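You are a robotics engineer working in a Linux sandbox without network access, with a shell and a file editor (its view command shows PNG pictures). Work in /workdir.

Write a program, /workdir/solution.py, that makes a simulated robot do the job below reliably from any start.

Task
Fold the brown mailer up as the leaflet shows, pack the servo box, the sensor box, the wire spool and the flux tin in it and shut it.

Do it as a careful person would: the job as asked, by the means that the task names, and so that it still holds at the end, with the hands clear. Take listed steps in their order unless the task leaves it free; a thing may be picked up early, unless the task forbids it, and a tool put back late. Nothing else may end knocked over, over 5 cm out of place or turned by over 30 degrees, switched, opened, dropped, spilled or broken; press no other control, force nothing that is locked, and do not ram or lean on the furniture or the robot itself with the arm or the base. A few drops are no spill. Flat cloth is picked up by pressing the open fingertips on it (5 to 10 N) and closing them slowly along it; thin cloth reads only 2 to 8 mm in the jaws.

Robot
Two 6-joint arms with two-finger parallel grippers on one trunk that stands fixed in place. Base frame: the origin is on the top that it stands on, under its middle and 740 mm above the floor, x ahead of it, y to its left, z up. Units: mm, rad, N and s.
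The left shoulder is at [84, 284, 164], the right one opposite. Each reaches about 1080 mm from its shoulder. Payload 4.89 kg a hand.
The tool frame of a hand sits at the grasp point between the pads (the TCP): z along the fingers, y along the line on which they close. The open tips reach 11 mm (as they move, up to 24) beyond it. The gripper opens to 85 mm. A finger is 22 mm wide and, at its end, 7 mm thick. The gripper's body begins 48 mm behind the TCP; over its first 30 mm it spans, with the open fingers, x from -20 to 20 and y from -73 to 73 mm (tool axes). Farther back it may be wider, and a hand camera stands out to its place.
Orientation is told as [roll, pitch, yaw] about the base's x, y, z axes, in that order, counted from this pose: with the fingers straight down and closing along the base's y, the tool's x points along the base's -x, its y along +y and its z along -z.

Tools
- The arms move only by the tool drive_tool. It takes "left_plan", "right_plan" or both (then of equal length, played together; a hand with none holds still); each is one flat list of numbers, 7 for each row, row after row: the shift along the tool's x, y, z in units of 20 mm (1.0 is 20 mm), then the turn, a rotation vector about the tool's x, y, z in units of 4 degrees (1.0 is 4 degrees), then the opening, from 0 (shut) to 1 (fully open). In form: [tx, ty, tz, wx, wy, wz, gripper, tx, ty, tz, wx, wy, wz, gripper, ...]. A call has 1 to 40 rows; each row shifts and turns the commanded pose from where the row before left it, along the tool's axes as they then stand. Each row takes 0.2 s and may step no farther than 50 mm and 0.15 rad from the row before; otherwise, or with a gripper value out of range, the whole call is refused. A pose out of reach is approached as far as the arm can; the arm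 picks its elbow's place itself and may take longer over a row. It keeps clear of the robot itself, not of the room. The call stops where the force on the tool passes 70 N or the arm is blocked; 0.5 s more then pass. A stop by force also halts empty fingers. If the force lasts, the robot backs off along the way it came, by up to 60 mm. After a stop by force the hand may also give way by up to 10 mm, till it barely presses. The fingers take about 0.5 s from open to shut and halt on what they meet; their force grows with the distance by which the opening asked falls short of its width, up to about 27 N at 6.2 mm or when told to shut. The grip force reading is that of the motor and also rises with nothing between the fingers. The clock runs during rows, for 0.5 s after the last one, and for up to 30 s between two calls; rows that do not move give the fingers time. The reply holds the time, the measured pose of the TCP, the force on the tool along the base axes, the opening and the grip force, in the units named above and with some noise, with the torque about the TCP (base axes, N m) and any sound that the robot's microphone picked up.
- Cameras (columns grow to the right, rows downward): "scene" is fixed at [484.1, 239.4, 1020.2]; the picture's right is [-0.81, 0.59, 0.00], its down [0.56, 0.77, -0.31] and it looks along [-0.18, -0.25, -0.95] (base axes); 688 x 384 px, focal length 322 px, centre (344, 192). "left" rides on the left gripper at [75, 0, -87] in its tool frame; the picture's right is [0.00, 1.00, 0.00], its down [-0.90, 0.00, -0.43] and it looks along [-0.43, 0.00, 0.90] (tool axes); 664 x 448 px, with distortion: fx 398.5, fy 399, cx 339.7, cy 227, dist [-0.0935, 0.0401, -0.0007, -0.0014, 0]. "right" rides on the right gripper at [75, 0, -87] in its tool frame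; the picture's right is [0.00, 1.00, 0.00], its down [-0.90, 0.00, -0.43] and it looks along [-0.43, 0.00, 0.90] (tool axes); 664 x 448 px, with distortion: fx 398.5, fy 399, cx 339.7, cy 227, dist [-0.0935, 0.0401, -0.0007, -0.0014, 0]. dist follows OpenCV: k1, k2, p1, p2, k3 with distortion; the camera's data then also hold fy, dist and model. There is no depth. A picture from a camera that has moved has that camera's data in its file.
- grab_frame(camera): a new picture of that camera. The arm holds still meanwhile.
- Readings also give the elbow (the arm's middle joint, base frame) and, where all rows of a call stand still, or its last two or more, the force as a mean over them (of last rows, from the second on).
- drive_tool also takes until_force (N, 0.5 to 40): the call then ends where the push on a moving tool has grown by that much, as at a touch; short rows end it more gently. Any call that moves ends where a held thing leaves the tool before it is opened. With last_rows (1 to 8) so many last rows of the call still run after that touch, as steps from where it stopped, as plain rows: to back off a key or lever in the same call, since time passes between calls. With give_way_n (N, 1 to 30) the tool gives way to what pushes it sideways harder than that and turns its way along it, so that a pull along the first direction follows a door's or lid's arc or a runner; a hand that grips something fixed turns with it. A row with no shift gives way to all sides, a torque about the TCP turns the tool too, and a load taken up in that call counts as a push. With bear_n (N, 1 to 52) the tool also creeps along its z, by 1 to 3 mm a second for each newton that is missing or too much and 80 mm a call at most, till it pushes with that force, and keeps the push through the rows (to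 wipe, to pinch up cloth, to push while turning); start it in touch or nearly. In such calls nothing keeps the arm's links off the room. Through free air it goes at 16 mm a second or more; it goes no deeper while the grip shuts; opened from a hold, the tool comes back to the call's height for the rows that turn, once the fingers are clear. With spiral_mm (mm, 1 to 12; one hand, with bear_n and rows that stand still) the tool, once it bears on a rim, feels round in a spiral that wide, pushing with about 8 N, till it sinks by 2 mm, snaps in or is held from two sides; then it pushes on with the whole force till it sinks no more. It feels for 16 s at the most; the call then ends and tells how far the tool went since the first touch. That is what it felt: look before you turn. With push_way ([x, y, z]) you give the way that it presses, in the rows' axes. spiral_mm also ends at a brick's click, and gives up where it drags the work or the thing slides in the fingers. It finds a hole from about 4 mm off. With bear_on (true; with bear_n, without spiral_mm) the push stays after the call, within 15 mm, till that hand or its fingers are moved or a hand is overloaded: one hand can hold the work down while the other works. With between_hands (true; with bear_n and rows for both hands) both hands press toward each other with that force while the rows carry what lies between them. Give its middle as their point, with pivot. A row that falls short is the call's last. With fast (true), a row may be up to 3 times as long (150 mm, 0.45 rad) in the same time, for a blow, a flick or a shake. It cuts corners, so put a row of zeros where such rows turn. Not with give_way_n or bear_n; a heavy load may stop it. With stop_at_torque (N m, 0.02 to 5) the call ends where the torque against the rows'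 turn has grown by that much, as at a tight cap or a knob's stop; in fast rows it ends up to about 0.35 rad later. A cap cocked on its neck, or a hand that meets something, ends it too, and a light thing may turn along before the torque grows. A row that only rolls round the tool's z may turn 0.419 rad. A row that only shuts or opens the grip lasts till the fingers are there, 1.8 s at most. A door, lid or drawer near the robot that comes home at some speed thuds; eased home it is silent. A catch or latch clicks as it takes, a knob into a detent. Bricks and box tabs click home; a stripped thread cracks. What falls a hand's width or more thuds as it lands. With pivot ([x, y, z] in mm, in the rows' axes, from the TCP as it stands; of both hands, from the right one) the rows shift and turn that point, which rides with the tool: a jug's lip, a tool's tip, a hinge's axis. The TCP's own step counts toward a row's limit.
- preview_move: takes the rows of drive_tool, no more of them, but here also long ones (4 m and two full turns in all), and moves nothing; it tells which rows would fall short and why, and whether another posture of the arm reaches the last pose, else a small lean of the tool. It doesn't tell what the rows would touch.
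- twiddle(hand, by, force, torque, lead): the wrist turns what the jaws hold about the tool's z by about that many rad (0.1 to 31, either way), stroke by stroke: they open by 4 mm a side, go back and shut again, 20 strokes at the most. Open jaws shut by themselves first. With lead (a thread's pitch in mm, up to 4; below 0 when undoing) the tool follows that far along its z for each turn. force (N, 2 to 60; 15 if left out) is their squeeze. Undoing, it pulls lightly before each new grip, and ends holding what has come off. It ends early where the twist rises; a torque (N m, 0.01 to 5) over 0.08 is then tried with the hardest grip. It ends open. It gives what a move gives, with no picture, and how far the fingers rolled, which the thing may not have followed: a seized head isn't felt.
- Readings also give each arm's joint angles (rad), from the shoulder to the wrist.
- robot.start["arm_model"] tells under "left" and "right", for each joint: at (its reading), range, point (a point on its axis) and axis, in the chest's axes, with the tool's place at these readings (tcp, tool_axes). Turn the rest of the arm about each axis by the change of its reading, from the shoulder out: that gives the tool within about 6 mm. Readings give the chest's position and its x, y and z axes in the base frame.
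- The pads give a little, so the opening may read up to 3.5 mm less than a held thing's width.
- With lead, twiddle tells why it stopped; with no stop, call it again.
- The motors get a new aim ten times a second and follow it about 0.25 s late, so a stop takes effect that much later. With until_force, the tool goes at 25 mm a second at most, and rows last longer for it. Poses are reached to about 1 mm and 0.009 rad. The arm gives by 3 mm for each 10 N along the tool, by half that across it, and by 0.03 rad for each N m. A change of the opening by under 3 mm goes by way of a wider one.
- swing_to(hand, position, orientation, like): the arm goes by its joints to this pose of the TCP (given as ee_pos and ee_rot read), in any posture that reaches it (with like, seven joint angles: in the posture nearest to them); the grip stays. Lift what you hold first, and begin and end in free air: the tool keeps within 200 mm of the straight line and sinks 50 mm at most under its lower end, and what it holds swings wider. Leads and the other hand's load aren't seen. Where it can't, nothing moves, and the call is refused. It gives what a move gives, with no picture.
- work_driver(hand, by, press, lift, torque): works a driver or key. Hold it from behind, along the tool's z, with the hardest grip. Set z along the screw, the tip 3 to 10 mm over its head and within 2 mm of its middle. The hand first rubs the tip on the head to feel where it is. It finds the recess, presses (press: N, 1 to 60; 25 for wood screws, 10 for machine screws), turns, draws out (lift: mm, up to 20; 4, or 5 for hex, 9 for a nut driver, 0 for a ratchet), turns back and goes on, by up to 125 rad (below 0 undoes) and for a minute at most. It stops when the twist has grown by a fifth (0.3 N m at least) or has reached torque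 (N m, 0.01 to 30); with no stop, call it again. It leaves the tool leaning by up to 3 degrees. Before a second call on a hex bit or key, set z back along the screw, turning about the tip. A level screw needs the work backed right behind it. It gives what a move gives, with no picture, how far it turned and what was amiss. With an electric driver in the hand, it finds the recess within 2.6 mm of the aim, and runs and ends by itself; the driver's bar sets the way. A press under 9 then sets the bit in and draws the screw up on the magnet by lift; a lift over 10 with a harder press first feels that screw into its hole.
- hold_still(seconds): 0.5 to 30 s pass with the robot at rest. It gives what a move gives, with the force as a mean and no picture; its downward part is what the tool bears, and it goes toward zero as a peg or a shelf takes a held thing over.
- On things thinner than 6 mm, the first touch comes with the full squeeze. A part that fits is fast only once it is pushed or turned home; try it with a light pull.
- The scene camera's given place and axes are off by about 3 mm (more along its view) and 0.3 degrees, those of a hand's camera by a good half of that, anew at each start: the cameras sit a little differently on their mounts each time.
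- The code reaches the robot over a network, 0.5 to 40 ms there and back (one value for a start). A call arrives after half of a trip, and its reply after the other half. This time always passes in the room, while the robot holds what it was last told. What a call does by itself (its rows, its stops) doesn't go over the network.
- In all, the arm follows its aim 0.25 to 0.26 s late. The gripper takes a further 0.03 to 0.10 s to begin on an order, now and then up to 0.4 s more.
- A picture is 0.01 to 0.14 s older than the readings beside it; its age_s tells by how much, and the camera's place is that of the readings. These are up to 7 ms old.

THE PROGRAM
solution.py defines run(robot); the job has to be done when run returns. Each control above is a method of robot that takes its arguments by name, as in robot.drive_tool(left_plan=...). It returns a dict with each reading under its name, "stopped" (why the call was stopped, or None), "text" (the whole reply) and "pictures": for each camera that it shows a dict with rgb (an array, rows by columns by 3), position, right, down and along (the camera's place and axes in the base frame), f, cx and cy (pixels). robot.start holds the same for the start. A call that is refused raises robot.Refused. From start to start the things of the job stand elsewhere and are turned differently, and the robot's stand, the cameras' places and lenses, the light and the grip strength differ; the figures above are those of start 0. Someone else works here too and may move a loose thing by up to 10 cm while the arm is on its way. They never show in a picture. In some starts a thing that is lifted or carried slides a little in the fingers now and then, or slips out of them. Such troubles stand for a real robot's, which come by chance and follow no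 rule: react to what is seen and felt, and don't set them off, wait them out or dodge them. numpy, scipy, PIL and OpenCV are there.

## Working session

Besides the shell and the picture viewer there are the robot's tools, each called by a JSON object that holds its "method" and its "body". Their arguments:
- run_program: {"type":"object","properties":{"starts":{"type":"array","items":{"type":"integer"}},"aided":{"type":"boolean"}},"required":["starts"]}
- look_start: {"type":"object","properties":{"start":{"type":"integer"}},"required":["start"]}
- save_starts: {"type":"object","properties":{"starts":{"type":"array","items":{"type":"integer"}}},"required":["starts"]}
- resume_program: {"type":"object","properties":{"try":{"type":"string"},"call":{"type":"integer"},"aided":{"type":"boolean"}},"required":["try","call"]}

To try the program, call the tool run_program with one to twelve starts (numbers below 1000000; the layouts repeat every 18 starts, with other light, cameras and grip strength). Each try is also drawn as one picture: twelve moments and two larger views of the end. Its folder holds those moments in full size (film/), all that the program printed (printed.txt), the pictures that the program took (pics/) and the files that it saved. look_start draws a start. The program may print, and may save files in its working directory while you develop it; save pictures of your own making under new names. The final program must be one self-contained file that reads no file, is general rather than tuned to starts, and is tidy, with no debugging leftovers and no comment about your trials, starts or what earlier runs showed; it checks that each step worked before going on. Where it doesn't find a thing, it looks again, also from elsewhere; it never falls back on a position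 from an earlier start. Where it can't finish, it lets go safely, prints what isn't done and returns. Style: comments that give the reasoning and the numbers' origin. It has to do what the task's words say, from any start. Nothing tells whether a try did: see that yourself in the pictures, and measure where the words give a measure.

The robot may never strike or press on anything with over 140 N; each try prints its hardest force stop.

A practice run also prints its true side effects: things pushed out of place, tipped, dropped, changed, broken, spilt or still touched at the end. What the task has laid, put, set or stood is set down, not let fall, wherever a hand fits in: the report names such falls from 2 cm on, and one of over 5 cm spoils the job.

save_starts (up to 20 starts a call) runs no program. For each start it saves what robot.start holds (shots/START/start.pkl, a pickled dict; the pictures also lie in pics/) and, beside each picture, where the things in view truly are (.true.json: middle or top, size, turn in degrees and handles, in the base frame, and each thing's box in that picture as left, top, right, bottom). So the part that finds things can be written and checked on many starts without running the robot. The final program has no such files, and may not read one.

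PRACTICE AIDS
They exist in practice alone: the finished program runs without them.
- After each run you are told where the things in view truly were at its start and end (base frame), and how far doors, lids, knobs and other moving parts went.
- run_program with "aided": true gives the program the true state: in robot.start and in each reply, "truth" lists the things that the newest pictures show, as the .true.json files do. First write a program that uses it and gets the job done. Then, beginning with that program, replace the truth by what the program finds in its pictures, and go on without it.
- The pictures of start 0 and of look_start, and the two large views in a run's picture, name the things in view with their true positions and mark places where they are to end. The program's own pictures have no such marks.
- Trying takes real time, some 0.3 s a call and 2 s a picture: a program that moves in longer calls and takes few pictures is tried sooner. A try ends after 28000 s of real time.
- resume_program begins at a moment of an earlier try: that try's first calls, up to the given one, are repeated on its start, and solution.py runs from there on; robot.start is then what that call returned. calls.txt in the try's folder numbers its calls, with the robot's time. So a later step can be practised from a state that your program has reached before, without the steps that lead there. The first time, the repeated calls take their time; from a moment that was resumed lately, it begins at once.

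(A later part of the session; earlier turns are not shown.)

View /tmp/a.png

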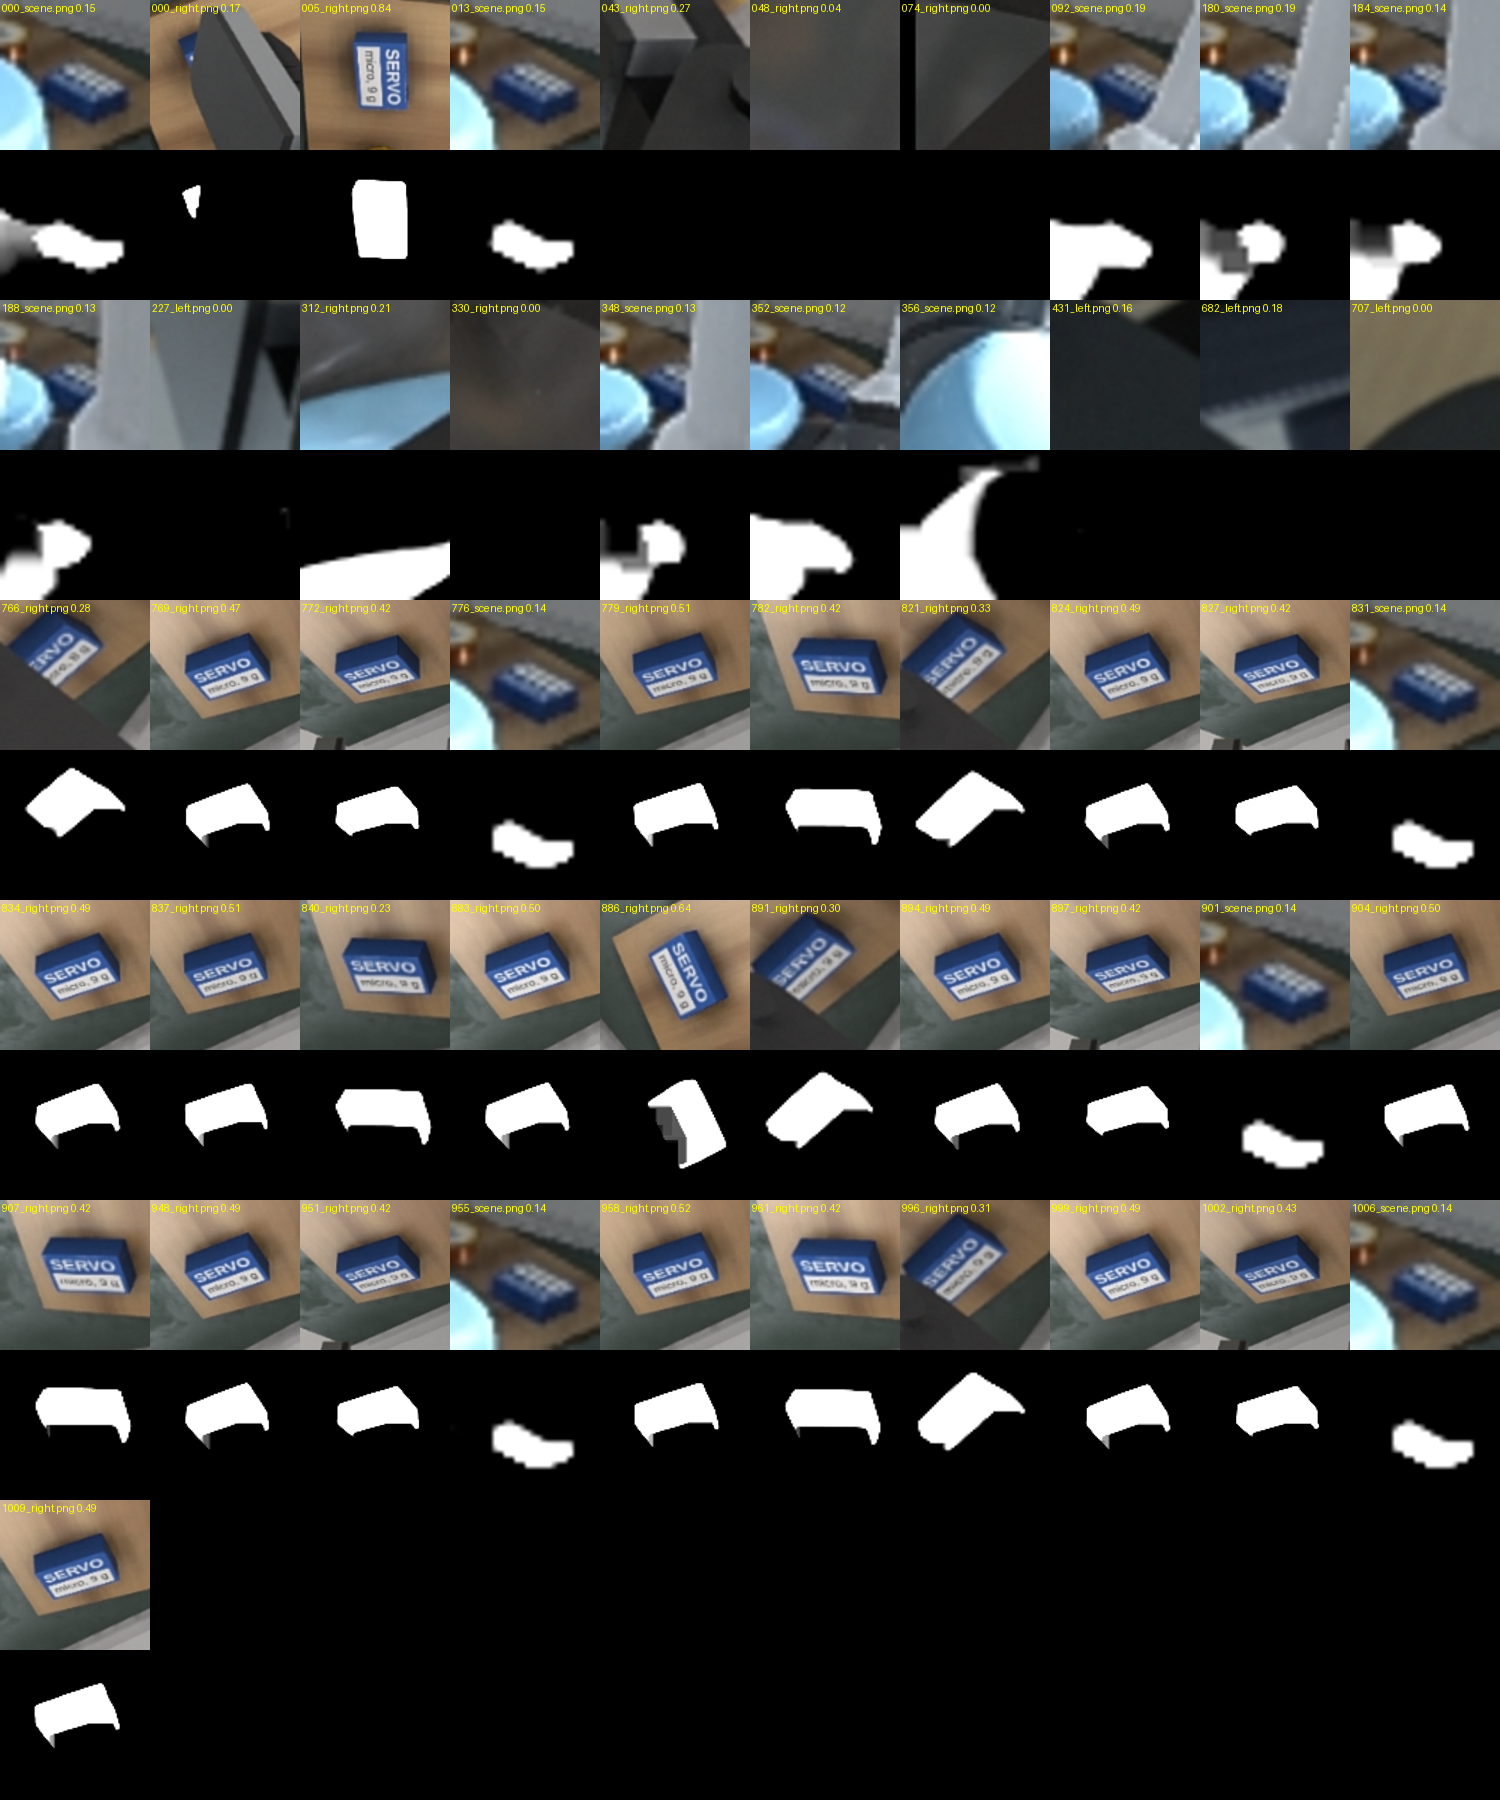

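```bash
cd /workdir; sed -n 140,185p src/74_work.py; sed -n 294,454p src/74_work.py; grep -n "def " src/80_job.py; sed -n '/def pack/,/def fold_wing/p' src/80_job.py | head -70; sed -n '/def attempt/,/^    def /p' src/80_job.py; sed -n 60,90p src/72_look.py
```

```text
            grips = [grip for grip in DRAG_GRIPS if grip.p[3, 1] < LID_Y or folds["back"] < 5]
        grips = list(itertools.compress(grips, passable(usable(grips, [folds]))))
        plain = [grip for grip in grips if self.holding and grip is self.holding[1]
                 or grip.cost < 0.7 and (abs(grip.p[3, 0]) < 40 or abs(grip.p[3, 1]) < 10)]
        return [some for some in (plain, grips) if some]

    def make_room(self, task, hands=HANDS, elsewhere=False):
        """Slide the mailer to where the hands are less cramped at a task, and from where they can get it
        away again. Returns whether there was such a place."""
        def merit_at(place):
            if any(length((place - other) * SWEEP) < 80 for other in self.barred + [self.mailer.place] * elsewhere):
                return -np.inf
            return (task.staff(self.room, self.mailer.moved(*place), None, hands) or [-np.inf])[0] + roominess(self.room, place)

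        def merit_with_exit(place):
            merit = merit_at(place)
            if np.isfinite(merit) and grips[0].clamps:
                p, R = self.mailer.moved(*place).to_base(np.array([g.p for g in grips]), np.array([g.R for g in grips]))
                merit += comfort(max(self.room.pose_slack(hand, p, R, 36.0, True)[0].min(1).max() for hand in HANDS) - 8)
            return merit

        for grips in self.grips_to_slide():
            found = Places(self.room, self.mailer, grips, self.holding).best(merit_with_exit, task.ideal - 3)
            if found and found[0] > merit_at(self.mailer.place) + 1:
                self.barred.append(found[3][-1])
                self.slide(*found[1:])
                self.barred.clear()
                return True
        return False

    def prepare(self, task):
        """Bring the hands into place for a task. Returns the working hand and its move."""
        staffing = task.staff(self.room, self.mailer, self.holding)
        if staffing is None:
            raise NoWay("the hands cannot get at the mailer")
        _, hand, move, hold = staffing
        if hold:
            self.take_hold(OTHER[hand], hold)
        else:
            self.let_go()
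            self.clear_away(OTHER[hand], self.swept(hand, move))
        self.travel(hand, *move.poses(self.mailer)[0], move.openings[0])
        self.glance(hand)
        self.arms.vet(hand, move.poses(self.mailer)[1:])
        return hand, move

        arms.drive(hand, [away], step=20)

    def best_grasp(self, thing, grips, hands=HANDS):
        """The best Grasp among some grips, or None."""
        near = [other.slab() for other in self.things if other.name != thing.name and other.place is not None]
        near += standing(self.mailer.slabs()).values()
        room, options = copy.copy(self.room), []
        room.things = [self.leaflet]
        for hand, width, spare in itertools.product(hands, {grip[2] for grip in grips}, (20, 9)):
            some = [grip for grip in grips if grip[2] == width]
            p, R = (np.array(part)[:, None] for part in zip(*[thing.gripped(*grip) for grip in some]))
            way_in = p - np.array([0, 30, 65, 100])[:, None] * R[..., 2]
            slack, q, balls, radii = room.pose_slack(hand, way_in, R.repeat(4, 1), width + spare)
            merits = (comfort(slack.min(1) + 2) + comfort(3 * (slab_gap(near, balls, radii).min(1) + 3)) + spare / 10
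                      - length((q[:, -1] - self.arms.joints(hand)) * JOINT_SWEEP) / 600)
            options += [Grasp(merit - abs(grip[1]) / 15, hand, grip, width + spare)
                        for merit, grip in zip(merits, some) if np.isfinite(merit)]
        return max(options, default=None)

    def come_over(self, hand, p, R, opening):
        """Take a hand to 100 mm short of a pose, with the other arm clear of the rest of its way."""
        above = p - 100 * R[:, 2]
        self.clear_away(OTHER[hand], self.room.pose_slack(hand, np.array([p, above]), np.array([R, R]), FULL_OPENING)[2:])
        self.travel(hand, above, R, opening)

    def pick_up(self, thing, grips, hand):
        """The thing is sought once more from just above it."""
        arms = self.arms
        for _ in range(3):
            grasp, was = self.best_grasp(thing, grips, [hand]), thing.place
            if grasp is None:
                raise Surprise(f"the {thing.name} is out of this hand's reach")
            self.come_over(hand, *thing.gripped(*grasp.grip), grasp.opening)
            # A thing that was missed at a place and then found there after all is only washed out by glare.
            if not self.note_things(self.view(hand), [thing]) and length(thing.missed_at - was[:2]) > 6:
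                thing.missed_at = was[:2]
                raise Surprise(f"the {thing.name} does not show where it was")
            if length((thing.place - was)[:2]) < 8 and abs(thing.place[2] - was[2]) < 10:
                break
        p, R = thing.gripped(*grasp.grip)
        arms.drive(hand, [(p - 35 * R[:, 2], R)], step=25)
        if arms.drive(hand, [(p, R)], step=5, rest=1, until_force=8):
            raise Surprise(f"a finger came down on the {thing.name}")
        arms.drive(hand, [], 0, rest=4)
        self.grasp, arms.carrying = grasp, hand
        self.check_load(thing)
        if arms.width(hand) > grasp.grip[2] + CARD / 2:  # the pads give, so a thing alone never reads wider than it is
            arms.carrying = None
            raise Surprise(f"the fingers caught a wall along with the {thing.name}")
        thing.lifted = True
        arms.drive(hand, [(p + 10 * EZ, R)], step=5)
        arms.drive(hand, [(p + 10 * EZ - 60 * R[:, 2], R)], step=20)

    def set_down(self, thing, moved):
        """Set the thing that a hand carries down, so that it stands like its moved copy."""
        arms, (_, hand, grip, opening) = self.arms, self.grasp
        p, R = moved.gripped(*grip)
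        self.check_load(thing)
        self.come_over(hand, p, R, 0)
        self.check_load(thing)
        arms.drive(hand, [(p + 28 * EZ, R)], step=15)
        arms.drive(hand, [(p - 8 * EZ, R)], step=3, until_force=3)
        if arms.pose(hand)[0][2] > p[2] + 12:
            arms.shift(hand, 60 * EZ, step=15)
            raise Surprise(f"something is in the way of the {thing.name}")
        arms.carrying, thing.lifted, thing.place, thing.foot = None, False, moved.place, moved.foot
        arms.drive(hand, [], opening, rest=3)
        arms.drive(hand, [(p - 100 * R[:, 2], R)], step=15, rest=2)
        self.note_things(self.view(hand), [thing])

    def put_back(self, thing):
        """A thing that is still in a hand goes back to where it was taken from, or else to a free spot."""
        with contextlib.suppress(Trouble):
            if self.arms.carrying:
                self.set_down(thing, thing)
        if self.arms.carrying:
            self.set_down(thing, self.free_spot(thing, self.grasp))

    def unload(self):
        """Set a carried thing straight down. From something high it would fall, so the hand then tries farther out."""
        arms, hand = self.arms, self.arms.carrying
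        for _ in range(4 if hand else 0):
            p = arms.aim[hand][0]
            arms.shift(hand, -EZ * (p[2] - 15), step=5, until_force=3)
            if arms.pose(hand)[0][2] < BOX_HEIGHT:
                arms.carrying = None
                arms.drive(hand, [], self.grasp.opening, rest=3)
                arms.shift(hand, 80 * EZ, step=15)
                return
            arms.shift(hand, 30 * EZ, step=15)
            arms.shift(hand, 60 * unit((p - self.mailer.origin) * [1, 1, 0]), step=5, until_force=3)

    def free_spot(self, thing, grasp):
        """A copy of a thing at a spot nearby, where this grasp can leave it and from where it can be taken upright."""
        about = [other.slab() for other in self.things if other is not thing and other.place is not None]
        about, best = about + list(self.mailer.slabs().values()), (-np.inf, None)
        for shift in self.rng.normal(size=(400, 3)) * [1, 1, 0.6] * np.linspace(60, 220, 400)[:, None]:
            moved = copy.copy(thing)
            moved.place = thing.place + shift
            middle = moved.place * [1, 1, 0]
            around = middle + ring(LOAD_RADIUS[0], 0, 8)
            feet = {self.support(point) for point in around}
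            level = feet in ({0.0}, {BOARD_TOP}) and self.room.on_table(around).min() > 20
            if level and slab_gap(about, middle[None] + 10 * EZ, LOAD_RADIUS) > 8:
                moved.foot = feet.pop()
                grasps = self.best_grasp(moved, [grasp.grip], [grasp.hand]), self.best_grasp(moved, thing.grips())
                if all(grasps):
                    best = max(best, (sum(g.merit for g in grasps) - length(shift) / 100, moved), key=lambda spot: spot[0])
            if best[0] > -1:
                break
        if best[1] is None:
            raise Trouble(f"there is no free spot for the {thing.name}")
        return best[1]

    def bring_out(self, thing, again):
        """A thing close to an arm's foot or to a wall can only be taken by a leaning hand, so it is moved to a free spot."""
        view = self.view_points(thing.slab().origin + ring(120, 0, 8), (380, 460))
        self.note_things(view, [other for other in self.things if not other.packed])
        for other in self.things:
            if other.place is None:
                self.search(other)
        some = [grip for grip in thing.grips(LEANS) if not again or self.rng.random() < 0.5]  # a new try is to differ
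        grasp = self.best_grasp(thing, some) or self.best_grasp(thing, thing.grips(LEANS))
        if grasp is None:
            raise NoWay(f"no hand gets at the {thing.name}")
        moved = self.free_spot(thing, grasp)
        self.pick_up(thing, [grasp.grip], grasp.hand)
        self.set_down(thing, moved)

    def check_load(self, thing):
        if abs(self.arms.width(self.grasp.hand) - self.grasp.grip[2]) > 4:
            self.arms.carrying = None
            raise Surprise(f"the {thing.name} is not in the fingers")

    def stow(self, hand, move, thing):
        """Lower a thing till it stands on the floor, and let go of it."""
        arms = self.arms
        while True:
            self.travel(hand, *move.poses(self.mailer)[0], 0)
            self.check_load(thing)
            try:
                view = self.glance(hand)
                break
            except Surprise:
                self.look(place=8.0)
        slid = thing.slide_in(view, *arms.pose(hand))
        poses = [(p - slid * R[:, 0], R) for p, R in move.poses(self.mailer)]
        arms.drive(hand, poses[1:2], step=20)
        if not arms.drive(hand, poses[2:3], step=5, until_force=4):
            arms.shift(hand, -12 * EZ, step=2, until_force=3)
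        if arms.pose(hand)[0][2] > poses[3][0][2] + 12:
            raise Surprise(f"something is in the way of the {thing.name}")
        arms.carrying, thing.lifted = None, False
        arms.drive(hand, [], move.opening, rest=3)
        thing.place, thing.foot = self.spot_for(thing), CARD
        arms.shift(hand, 10 * EZ, step=5)
        arms.drive(hand, poses[:1], step=20, rest=2)
        if not self.note_things(self.view(hand), [thing]):
            with contextlib.suppress(Trouble):  # it was felt to stand on the floor, so it is there unless it shows elsewhere
                self.search(thing)

10:    def __init__(self, name, make_task, action, outcomes, limits):
14:    def task(self):
18:def side_name(s):
25:    def __init__(self, robot):
31:    def short(self, name, angle, good, enough):
35:    def pushes(self, dwell, tilt=0):
38:    def wall_steps(self, F):
40:        def ears(wall, value):
43:        def start_front():
49:        def start_tuck():
67:    def ear_steps(self, F):
74:    def side_steps(self, F):
94:    def latch(self, hand, move, s):
98:    def wing_steps(self, F):
105:    def lid_steps(self, F):
116:    def shut_lid(self, hand, move):
121:    def check_lid(self, hand, move):
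125:    def see_lid(self):
132:    def next_step(self, steps, slides, mishaps):
149:    def recover(self, trouble, mishaps):
166:    def catch_up(self):
171:    def carry_out(self, step):
184:    def fold(self, stage):
205:    def in_place(self, thing, tolerance):
212:    def fetch(self, thing, mishaps):
216:        def ways():
222:        def draw_near(elsewhere):
242:    def pack(self, thing):
260:    def stand_clear(self):
266:    def work(self):
279:def run(robot):
    def pack(self, thing):
        print(f"pack the {thing.name}")
        for attempt in range(MOST_MISHAPS + 2):
            try:
                self.put_back(thing)
                if self.owed or thing.place is None:
                    self.catch_up()
                    self.search(thing)
                if not self.in_place(thing, 7 + 2 * attempt):
                    self.fetch(thing, attempt)
                thing.packed = self.in_place(thing, 7 + 2 * attempt)
            except Trouble as trouble:
                self.recover(trouble, attempt + 1)
            if thing.packed:
                self.room.caution = 0.0
                return
        raise Trouble(f"the {thing.name} does not get to its place")

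    def stand_clear(self):
        self.let_go()
        for hand in HANDS:
            with contextlib.suppress(Trouble):
                self.park(hand, (self.mailer.origin[None] + BOX_HEIGHT / 2 * EZ, np.array([110.0])))

    def work(self):
        self.survey()
        for stage in (self.wall_steps, self.ear_steps, self.side_steps):
            self.fold(stage)
        for thing in self.things:
            self.pack(thing)
        self.fold(self.wing_steps)
        self.fold(self.lid_steps)
        if self.might_be([{("wing", s): 5.0} for s in SIDES]).any():
            raise Trouble("a wing of the lid may be sticking out")
        self.stand_clear()


def run(robot):
    job = Job(robot)
    try:
        job.work()
        print("The mailer is folded, packed and shut.")
    except (Trouble, robot.Refused) as trouble:
        print(f"Not finished: {trouble}.")
        print("Not packed:", ", ".join(thing.name for thing in job.things if not thing.packed) or "nothing")
        print("The mailer is not known to be shut.")
        with contextlib.suppress(Trouble, robot.Refused):
            if job.mailer:
                job.unload()
                job.retreat()

        for cost, hand, i, q in sorted(options, key=lambda option: option[0])[:90]:
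            if len(rated) > 9 and cost > min(rated)[0]:
                break
            own, other = self.room.arm_slack(hand, q, arms.opening[hand])[1:], arms.balls(OTHER[hand])
            balls, radii = np.vstack([own[0], other[0], MAST_BALLS[:, :3]]), np.r_[own[1], other[1], MAST_BALLS[:, 3]]
            axes = CAMERA_AXES @ R[i].T

            def shown(points):
                rays = unit(points - eyes[i])
                framed = (np.abs(rays @ axes[:2].T) < (rays @ axes[2])[:, None] * CAMERA_FIELD).all(1)
                return framed & ~hidden(eyes[i], rays, balls, radii + 5)
            rated.append((cost + doubt(hand, eyes[i], axes, shown), hand, i))
        for detours, count in ((False, 10), (True, 3)):
            for _, hand, i in sorted(rated)[:count]:
                path = self.path_to(hand, p[i], R[i], arms.opening[hand], detours=detours)
                if path:
                    arms.follow(hand, path, rest=2)
                    return self.view(hand)
        raise Trouble("no hand gets to where it could look")

    def view_points(self, points, distances, facing=EZ):
        """A view of as many of some points as can be seen past the robot and the mailer, best from the side that they face."""
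        screens = standing(self.mailer.slabs()).values()

        def doubt(hand, eye, axes, shown):
            visible = np.all([shown(points)] + [~screen.met_by(eye, points) for screen in screens], axis=0)
            return 12 * (1 - visible.mean()) + 4 * (1 - unit(eye - points.mean(0)) @ facing)
        return self.view_from_best(points.mean(0), distances, doubt)

    def view_mailer(self, state, information, wanted, contest=None, distances=(300, 380), hands=HANDS, earlier=()):
        """A view from where the standard deviations of a state would come closest to the wanted ones, and a contest be settled.
```

```bash
cd /workdir && sed -n '/^def find_path/,/^def [a-z]*_zzz/p' src/20_arm.py | head -70; grep -n "grab_frame" runs/070_start152/calls.txt | sed -n '55,100p' | cut -c1-110; head -3 runs/070_start152/calls.txt | cut -c1-300; cat build.sh
```

```text
408:408 652.0 s grab_frame
411:411 658.8 s grab_frame
426:426 686.3 s grab_frame
434:434 699.7 s grab_frame
447:447 728.9 s grab_frame
462:462 752.8 s grab_frame
472:472 767.4 s grab_frame
490:490 798.3 s grab_frame
493:493 801.4 s grab_frame
502:502 810.8 s grab_frame
510:510 818.9 s grab_frame
513:513 825.5 s grab_frame
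521:521 833.7 s grab_frame
540:540 859.1 s grab_frame
550:550 876.2 s grab_frame
566:566 894.6 s grab_frame
579:579 908.4 s grab_frame
582:582 912.4 s grab_frame
585:585 917.2 s grab_frame
588:588 924.6 s grab_frame
622:622 975.8 s grab_frame
625:625 978.4 s grab_frame
634:634 986.8 s grab_frame
653:653 1013.9 s grab_frame
656:656 1016.0 s grab_frame
659:659 1024.3 s grab_frame
694:694 1076.3 s grab_frame
699:699 1083.6 s grab_frame
716:716 1113.6 s grab_frame
719:719 1116.3 s grab_frame
722:722 1117.8 s grab_frame
725:725 1120.8 s grab_frame
726:726 1121.0 s grab_frame
729:729 1123.9 s grab_frame
732:732 1126.2 s grab_frame
735:735 1134.0 s grab_frame
738:738 1137.2 s grab_frame
741:741 1141.3 s grab_frame
744:744 1144.4 s grab_frame
747:747 1150.0 s grab_frame
751:751 1159.7 s grab_frame
754:754 1163.0 s grab_frame
757:757 1170.1 s grab_frame
762:762 1180.6 s grab_frame
765:765 1182.9 s grab_frame
770:770 1192.5 s grab_frame
1 1.1 s preview_move
2 2.4 s drive_tool
3 2.5 s preview_move
#!/bin/sh
# build.sh            -> final single file
# build.sh STOP_T OVERRIDE [extra.py] -> with the logging harness
cd /workdir
python3 -c "
import glob
print('\n\n\n'.join(open(f).read().strip('\n') for f in sorted(glob.glob('src/*.py'))))" > solution.py
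if [ -n "$1" ]; then (echo "STOP_T,OVERRIDE,RUN=$1,$2,None"; cat dev/h.py; [ -n "$3" ] && cat dev/$3) >> solution.py; fi
python3 -m py_compile solution.py
```

```bash
cd /workdir && sed -n 132,170p src/80_job.py; sed -n 205,241p src/80_job.py; grep -n "def find_path" src/*.py; sed -n 75,145p src/20_arm.py; sed -n 690,716p runs/070_start152/calls.txt | tr '\n' ';'; ls runs/070_start152/pics/*.png | sed 's|.*/||' | sort -n | awk -F_ '$1>690 && $1<900' | tr '\n' ' '; sed -n 1,150p src/54_room.py | grep -n "class Room" ; grep -n "class Room" src/*.py
```

```text
    def next_step(self, steps, slides, mishaps):
        """The first step that the hands can do in comfort; failing that, the mailer is slid, and None is returned.
        The more often that was done already, the less comfort is asked for."""
        merits = []
        if mishaps in (3, 6, 8) and not slides and self.make_room(steps[0].task, elsewhere=True):
            return None
        for step in steps:
            step.task.shake(self.rng, 2 * max(mishaps, self.tries[step.name] - 1))
            merits.append((step.task.staff(self.room, self.mailer, self.holding) or [-np.inf])[0] - step.task.ideal)
            if merits[-1] > -(7 if self.mailer.folds["front"] > 70 else 12) - 4 * slides - mishaps:
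                return step
        if slides < 8 and any(self.make_room(step.task) for step in steps):
            return None
        if not np.nanmax(merits + [-np.inf]) > -np.inf:
            raise NoWay(f"the hands find no way to {steps[0].name}")
        return steps[np.nanargmax(merits)]

    def recover(self, trouble, mishaps):
        """Get the hands off the mailer. If that has not helped before, the arms start afresh from plain postures."""
        print(f"({trouble})")
        self.room.caution = np.clip(self.room.caution + trouble.caution, -8, 15)
        # Trouble that comes again may be due to a wrong reading of what the last step did.
        last = self.last_step
        again = dict(outcomes=[{}] + last.outcomes[:1], limits=last.limits) if last and mishaps > 1 else {}
        self.owed = self.owed or dict(place=8.0, **again)
        self.retreat()
        lost = isinstance(trouble, Lost)
        if mishaps % 2 == 0:
            for hand in HANDS + HANDS[:1]:
                with contextlib.suppress(Trouble):
                    self.go_home(hand)
        if lost and mishaps > 1:
            self.seek_mailer()

    def catch_up(self):
        if self.owed:
            self.look(**self.owed)
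            self.owed = None

    def in_place(self, thing, tolerance):
        if thing.place is None or thing.foot != CARD:
            return False
        off = self.mailer.from_base(np.r_[thing.place[:2], 0])[:2] - thing.spot
        askew = 0 if thing.round else wrap(thing.place[2] - self.mailer.yaw, 180)
        return length(off) + abs(askew) / 3 < tolerance

    def fetch(self, thing, mishaps):
        """Bring one thing into the box, or to its spot if it is in there already."""
        task = Task(stowings(self.mailer.folds, thing), fetch_from=thing.slab().origin)

        def ways():
            """(merit, hand, move) for each hand that can both take the thing and stow it."""
            pairs = [(task.staff(self.room, self.mailer, None, [hand]), self.best_grasp(thing, thing.grips(), [hand]))
                     for hand in HANDS]
            return [(staffing[0] + grasp.merit, *staffing[1:3]) for staffing, grasp in pairs if staffing and grasp]

        def draw_near(elsewhere):
            hands = [hand for hand in HANDS if self.best_grasp(thing, thing.grips(), [hand])] or HANDS
            if elsewhere or (task.staff(self.room, self.mailer, None, hands) or [-np.inf])[0] < task.ideal - 7:
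                self.make_room(task, hands, elsewhere)
            self.let_go()

        self.let_go()
        if thing.foot in (0, BOARD_TOP):
            draw_near(mishaps % 3 == 2)
            if (self.best_grasp(thing, thing.grips()) or [-np.inf])[0] < -4:
                self.bring_out(thing, mishaps > 1)
                draw_near(False)
        if not ways():
            raise NoWay(f"no hand can take the {thing.name} into the box")
        _, hand, move = max(ways(), key=lambda way: way[0] + self.rng.uniform(0, 5 * mishaps))
        self.clear_away(OTHER[hand], self.swept(hand, move))
        self.pick_up(thing, thing.grips(), hand)
        self.stow(hand, move, thing)
        self.doubts = 0

src/40_plan.py:188:def find_path(hand, start, goal, slack_of, trail, detours=True):
    out, side = _arm_plane(q[..., 0])
    pitch = q2 + q3 - q4
    step = out * np.cos(pitch) - EZ * np.sin(pitch)
    z = side * np.cos(q5) - (out * np.sin(pitch) + EZ * np.cos(pitch)) * np.sin(q5)
    x = np.cross(step, z) * np.sin(q6) - step * np.cos(q6)
    base = ARM_BASE + 0 * out
    shoulder = base + 138 * side
    upper_end = shoulder + UPPER_ARM * (out * np.sin(q2) + EZ * np.cos(q2))
    elbow = upper_end - 131 * side
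    wrist1 = elbow + FOREARM * (out * np.sin(q2 + q3) + EZ * np.cos(q2 + q3))
    wrist2 = wrist1 + 127 * side
    wrist3 = wrist2 + WRIST_STEP * step
    balls = LINK_WEIGHTS @ np.stack([base * [1, 1, 0], base, shoulder, upper_end, elbow, wrist1, wrist2, wrist3,
                                     wrist3 + 100 * z], -2)
    m = MIRROR[hand]
    x, z, p = x * m, z * m, (wrist3 + WRIST_TO_TCP * z) * m
    return p, np.stack([x, np.cross(z, x), z], -1), balls * m


def tip_reach(opening):
    """How far the fingertips stand beyond the TCP: they swing on links 57 mm long, from
    11 mm when open to 24 mm when shut."""
    return 10.9 + (np.sqrt(57.15 ** 2 - (opening / 2 - 4.9) ** 2) - 43.04) * 0.942


PAD_BALLS = 12  # the first balls of the gripper are its pads, which are meant to touch things


@functools.lru_cache(64)
def gripper_balls(opening):
    """Centres (tool axes) and radii of balls that wrap the gripper and its camera."""
    y, e = opening / 2, tip_reach(opening)
    swing = 0.8 * (1 - opening / FULL_OPENING)
    knuckle = np.array([0, 30.6 + 31.5 * np.cos(swing), -84 + 28 * np.sin(swing), 14])
    heel = np.array([0, y + 24, e - 58, 13])
    finger = [(x, y + dy, e - back, r) for dy, back, r in ((3, 4.5, 4.5), (7, 15, 7), (7, 30, 8))
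              for x in (r - 11, 11 - r)]
    finger += [(0, y + 15, e - 47, 13.5), heel, (heel + knuckle) / 2, knuckle]
    finger += [(x, (y + 21) / 2, (e - 122) / 2, 12) for x in (-8, 8)] + [(0, 22, -84, 20)]
    balls = [(x, s * across, z, r) for x, across, z, r in finger for s in (-1, 1)]
    balls += [(0, 0, -68, 18), (0, 0, -120, 41), (0, 0, -160, 42), (-40, 0, -92, 21), (-40, 0, -112, 21),
              (80, 0, -92, 23), (52, 0, -112, 15)]
    balls = np.array(balls, float)
    return balls[:, :3], balls[:, 3]


@functools.lru_cache(64)
def rough_gripper_balls(opening):
    """A few bigger balls, for first siftings."""
    y = opening / 2
    balls = np.array([(0, s * across, z, r) for s in (-1, 1) for across, z, r in ((y + 5, -8, 13), (y / 2 + 32, -58, 20))]
                     + [(0, 0, -115, 43), (0, 0, -160, 42), (-38, 0, -102, 23), (80, 0, -92, 23)], float)
    return balls[:, :3], balls[:, 3]


def place_gripper(p, R, opening, rough=False):
    centres, radii = (rough_gripper_balls if rough else gripper_balls)(opening)
    return p[..., None, :] + centres @ np.swapaxes(R, -1, -2), radii


def ball_gap(a, ra, b, rb):
    """Least gap between two sets of balls (their leading dimensions broadcast)."""
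    # One product gives all the squared distances: (a, a.a, 1) times (-2b, 1, b.b).
    left, right = np.ones(a.shape[:-1] + (5,), np.float32), np.ones(b.shape[:-2] + (5, b.shape[-2]), np.float32)
    left[..., :3], left[..., 3] = a, _dot(a, a)
    right[..., :3, :], right[..., 4, :] = -2 * np.swapaxes(b, -1, -2), _dot(b, b)
    gaps = (left.reshape(-1, 5) @ right).reshape(a.shape[:-1] + rb.shape) if b.ndim == 2 else left @ right
    gaps = np.sqrt(np.abs(gaps, out=gaps), out=gaps).reshape(gaps.shape[:-2] + (len(ra) * len(rb),))
    gaps -= (ra[:, None] + rb).astype(np.float32).ravel()
    return gaps.min(-1).astype(float)

690 1069.3 s preview_move;691 1070.6 s drive_tool;692 1070.8 s preview_move;693 1076.3 s drive_tool;694 1076.3 s grab_frame;695 1078.4 s preview_move;696 1080.6 s drive_tool;697 1080.6 s preview_move;698 1083.5 s drive_tool;699 1083.6 s grab_frame;700 1083.7 s preview_move;701 1083.7 s preview_move;702 1085.2 s drive_tool;703 1086.8 s drive_tool;704 1088.5 s drive_tool;705 1088.6 s preview_move;706 1097.1 s drive_tool;707 1097.2 s preview_move;708 1099.9 s drive_tool;709 1100.8 s drive_tool;710 1102.2 s drive_tool;711 1103.5 s drive_tool;712 1103.5 s preview_move;713 1104.9 s drive_tool;714 1109.6 s preview_move;715 1113.6 s drive_tool;716 1113.6 s grab_frame;701_left.png 704_left.png 707_left.png 743_right.png 748_right.png 766_right.png 769_right.png 772_right.png 775_right.png 776_scene.png 779_right.png 782_right.png 785_right.png 788_right.png 791_right.png 794_right.png 797_right.png 801_right.png 804_right.png 807_right.png 813_right.png 816_right.png 821_right.png 824_right.png 827_right.png 830_right.png 831_scene.png 834_right.png 837_right.png 840_right.png 845_right.png 848_right.png 851_right.png 854_right.png 857_right.png 862_right.png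 865_right.png 868_right.png 874_right.png 877_right.png 880_right.png 883_right.png 886_right.png 891_right.png 894_right.png 897_right.png src/40_plan.py:32:class Room:
```

```bash
cd /workdir && cat src/40_plan.py | sed -n 1,125p; sed -n 1,60p src/50_robot.py; grep -n "def walls_by" -A16 src/54_room.py
```

```text
# ---------------------------------------------------------------------------- keeping clear
# Gaps to be kept (mm). The robot stops an arm short of its own parts, so these need more
# room than the contact alone would.
ROOM_GAP, CARD_GAP, SELF_GAP, HANDS_GAP = 15.0, 3.0, 18.0, 14.0
LEAFLET_GAP = 32.0  # for hands in travel: its upper corners are known to about 15 mm only
CEILING = 930.0  # the arms stay below the scene camera where it hangs over the table

# The camera mast between the arms: a foot and a bracket (balls), and a pole that leans backward.
MAST_FOOT = np.array([(0, 0, 20, 54), (0, 0, 60, 40), (-60, 0, 95, 32), (-20, 0, 95, 32), (25, 0, 95, 32)], float)
POLE_START, POLE_WAY, POLE_RADIUS = np.array([-12.0, 0, 110]), unit([-0.245, 0, 1]), 22.0
# The part of an arm that cannot make way for the other one.
SHOULDER = np.array([(*ARM_BASE[:2], 40, FOOT_RADIUS), (*ARM_BASE, 95)])
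POLE_DEPTH = 7.0  # the robot counts the pole as deeper toward the back than it looks


def mast_gap(centres, radii):
    offset = centres - POLE_START
    offset = offset - np.maximum(offset @ POLE_WAY, 0)[..., None] * POLE_WAY
    pole = length(offset - offset[..., :1].clip(-POLE_DEPTH, 0) * EX) - POLE_RADIUS - radii
    return np.minimum(pole.min(-1), ball_gap(centres, radii, MAST_FOOT[:, :3], MAST_FOOT[:, 3]))


def shoulder_block(points):
    """From 0 to 1: how far some points stand in the circle that a shoulder sweeps (216 mm wide of its axis,
    100 mm above the table). An arm cannot turn past them."""
    high = points[points[:, 2] > 85]
    nearest = np.hypot(high[:, 0] - ARM_BASE[0], np.abs(high[:, 1]) + ARM_BASE[1]).min(initial=np.inf)
    return np.clip((240 - nearest) / 15, 0, 1)


class Room:
    """The table top, the walls, and the things that stand on the table, all as slabs."""

    def __init__(self, table, walls, things, turns):
        self.table, self.walls, self.things = table, walls, things
        self.caution = 0.0  # added to the gaps to the robot's own parts, which the robot itself watches too
        self.turn_range = {hand: self._turn_range(hand, turns[hand]) for hand in HANDS}

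    def _turn_range(self, hand, now):
        """How far an arm can turn either way from its present angle till its shoulder meets something. It cannot get beyond."""
        angles, shoulder = np.arange(-3, 3.1, 0.03), LINK_NAMES == "shoulder"
        links = forward_kinematics(hand, np.outer(angles, np.eye(6)[0]))[2]
        blocked = slab_gap(self.things, links[:, shoulder], LINK_RADII[shoulder]) < ROOM_GAP / 2
        now = angles[np.argmin(np.abs(angles - now) + 10 * blocked)]
        return angles[blocked & (angles < now)].max(initial=-np.inf), angles[blocked & (angles > now)].min(initial=np.inf)

    def on_table(self, points):
        """How far points lie inside the table's edges."""
        return (self.table.offsets - ((points - self.table.origin) @ self.table.axes[:, :2]) @ self.table.normals.T).min(-1)

    def card_slack(self, points):
        """By how much arrays of the mailer's rim points keep more than the due gap to what stands about.
        Flat card passes under the feet of the mast and the arms."""
        radii = np.full(points.shape[-2], ROOM_GAP * 0.8)
        slack = slab_gap(self.walls + self.things, points, radii)
        raised = points.reshape(-1, len(radii), 3)[0, :, 2] > 2 * CARD
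        if not raised.any():
            return slack
        points, radii = points[..., raised, :], radii[raised]
        feet = np.hypot(points[..., 0] - ARM_BASE[0], np.abs(points[..., 1]) + ARM_BASE[1]) - FOOT_RADIUS - radii
        return np.minimum.reduce([slack, feet.min(-1), mast_gap(points, radii)])

    def arm_slack(self, hand, q, opening, rough=False):
        """By how much arrays of postures keep more than the due gaps to the room and to the
        arm's own links (mm); also their balls, those of the gripper first."""
        p, R, links = forward_kinematics(hand, q)
        grip, grip_radii = place_gripper(p, R, opening, rough)
        balls, radii = np.concatenate([grip, links], -2), np.r_[grip_radii, LINK_RADII]
        none = np.zeros(len(grip_radii), bool)
        moving, low, far = ~np.r_[none, FIXED_LINKS], np.r_[none, LOW_LINKS], np.r_[~none, WRIST_LINKS]
        moving_balls, moving_radii, self_gap = balls[..., moving, :], radii[moving], SELF_GAP + self.caution
        overturned = np.abs(q[..., 0] - q[..., 0].clip(*self.turn_range[hand]))
        slack = np.minimum.reduce([
            slab_gap(self.walls, moving_balls, moving_radii) - ROOM_GAP,
            slab_gap(self.things, moving_balls, moving_radii) - ROOM_GAP / 2,
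            (moving_balls[..., 2] - moving_radii)[..., 4 if rough else PAD_BALLS:].min(-1) - CARD_GAP,
            mast_gap(moving_balls, moving_radii) - ROOM_GAP - self.caution,
            ball_gap(moving_balls, moving_radii, SHOULDER[:, :3] * MIRROR[OTHER[hand]], SHOULDER[:, 3]) - self_gap,
            ball_gap(balls[..., far, :], radii[far], balls[..., low, :], radii[low]) - self_gap,
            CEILING - (moving_balls[..., 2] + moving_radii).max(-1),
            np.where(overturned > 0, -200 * overturned, np.inf),
            100 * joint_slack(q)])
        return slack, balls, radii

    def pose_slack(self, hand, p, R, opening, rough=False):
        q, reach = inverse_kinematics(hand, p, R)
        slack, balls, radii = self.arm_slack(hand, q, opening, rough)
        return np.minimum(slack, 100 * reach), q, balls, radii


# Roughly how far (mm) the outermost part moves when each joint turns by 1 rad.
JOINT_SWEEP = np.array([700.0, 750, 550, 300, 260, 110])


def joint_line(a, b, spacing):
    steps = int(np.ceil(length((b - a) * JOINT_SWEEP) / spacing)) + 1
    return a + np.linspace(0, 1, steps + 1)[:, None] * (b - a)


def any_postures(rng, count, low, high):
    """Random postures of any stretch, with the hand more or less downward and the first and last joints between two postures'."""
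    q = rng.uniform([low[0], -1.3, 0.5, -1.0, 0.7, low[5]], [high[0], 0.9, 2.7, 1.0, 2.45, high[5]], (count, 6))
    q[:, 3] += q[:, 1] + q[:, 2]
    return q[joint_slack(q) > 0]


class Route:
    """The search for a chain of straight lines in joint space from start to goal, along which slack_of stays positive."""

    def __init__(self, hand, start, goal, slack_of):
        self.hand, self.ends, self.slack_of = hand, np.array([start, goal]), slack_of
        self.end_slack, self.rng = np.minimum(slack_of(self.ends) - 1, 0), np.random.default_rng(0)

    def free(self, q):
        """An end that is in a tight spot may be left or entered as long as it gets no tighter, and soon wider."""
        beyond = np.maximum(length((q[..., None, :] - self.ends) * JOINT_SWEEP) - 140, 0)
        return self.slack_of(q) >= (self.end_slack + beyond / 5).min(-1).clip(max=0)

    def clear(self, a, b):
        line = joint_line(a, b, 14)
        return self.free(line[::6]).all() and self.free(line).all()

    def near_postures(self, count, spread):
        """Random postures above and beside the straight way."""

# ---------------------------------------------------------------------------- driving
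SHORTFALL = 15.0  # mm by which a hand may miss its aim


def extent(poses):
    """How far some poses lead from the first one, in mm; a turn counts as at 100 mm from its axis."""
    (p, R), (places, axes) = poses[0], map(np.array, zip(*poses))
    return (length(places - p) + 100 * Rotation.from_matrix(R.T @ axes).magnitude()).max()


class Arms:
    """The robot's controls in terms of poses in the base frame.

    drive_tool's rows step on from the pose last commanded, not from the measured one, so
    that pose is kept here; its distance from the measured one is what loads a contact."""

    def __init__(self, robot):
        self.robot, self.reply, self.clicks = robot, robot.start, 0
        self.carrying = None  # the hand that has one of the things to pack
        self.trail = {hand: collections.deque(maxlen=30) for hand in HANDS}  # the postures passed in travel
        self.aim = {hand: self.pose(hand) for hand in HANDS}
        self.opening = {hand: min(self.width(hand), FULL_OPENING) for hand in HANDS}

    def pose(self, hand):
        R = Rotation.from_euler("xyz", self.reply[hand + "_ee_rot"]).as_matrix() @ TOOL_DOWN
        return np.array(self.reply[hand + "_ee_pos"], float), R

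    def joints(self, hand):
        return np.delete(self.reply[hand + "_joint angles"], 2)  # the third of the seven is a dummy

    def width(self, hand):
        return self.reply[hand + "_gripper_width"]

    def force(self, hand):
        return np.array(self.reply.get(hand + "_mean force", self.reply[hand + "_force"]), float)

    def balls(self, hand):
        p, R, links = forward_kinematics(hand, self.joints(hand))
        grip, radii = place_gripper(p, R, min(self.width(hand), FULL_OPENING))
        return np.vstack([grip, links]), np.r_[radii, LINK_RADII]

    def drive(self, hand, poses, opening=None, step=45.0, rest=0, **options):
        """Go through the poses in straight lines, in rows of at most step mm, then stand
        for so many rows. Returns whether a touch that was asked for ended the move."""
        if opening is not None:
            self.opening[hand] = float(np.clip(opening, 0, FULL_OPENING))
        aims = self._row_aims(self.aim[hand], poses, step)
        aims += [aims[-1] if aims else self.aim[hand]] * rest
        while aims:
            batch = aims[:40]
            # Nothing tells which way the links of an arm go that is driven on toward poses which it cannot reach.
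            count = self._rows_in_reach(hand, batch)
            if count < len(batch):
                if self.drive(hand, batch[:max(count - 1, 0)], step=1.01 * step, **options):
                    return True
                raise Cramped(f"the {hand} arm would fall short on its way")
            self.reply = self.robot.drive_tool(**self._plan(hand, batch), **options)
            self.aim[hand], stopped = batch[-1], self.reply["stopped"]
            self.clicks += self.reply["text"].count("click")
147:def walls_by(table, leaflet, board):
148-    signs = np.sign(_dot(table.axes.T[:2], np.array([heading(leaflet[2] + 90), board * [1, 1, 0] - table.origin])))
149-    return [Slab(table.origin + np.mean(z) * EZ, table.axes, rectangle(*x, *y) * signs, np.ptp(z) / 2)
150-            for x, y, z in BUILDING.values()]
```

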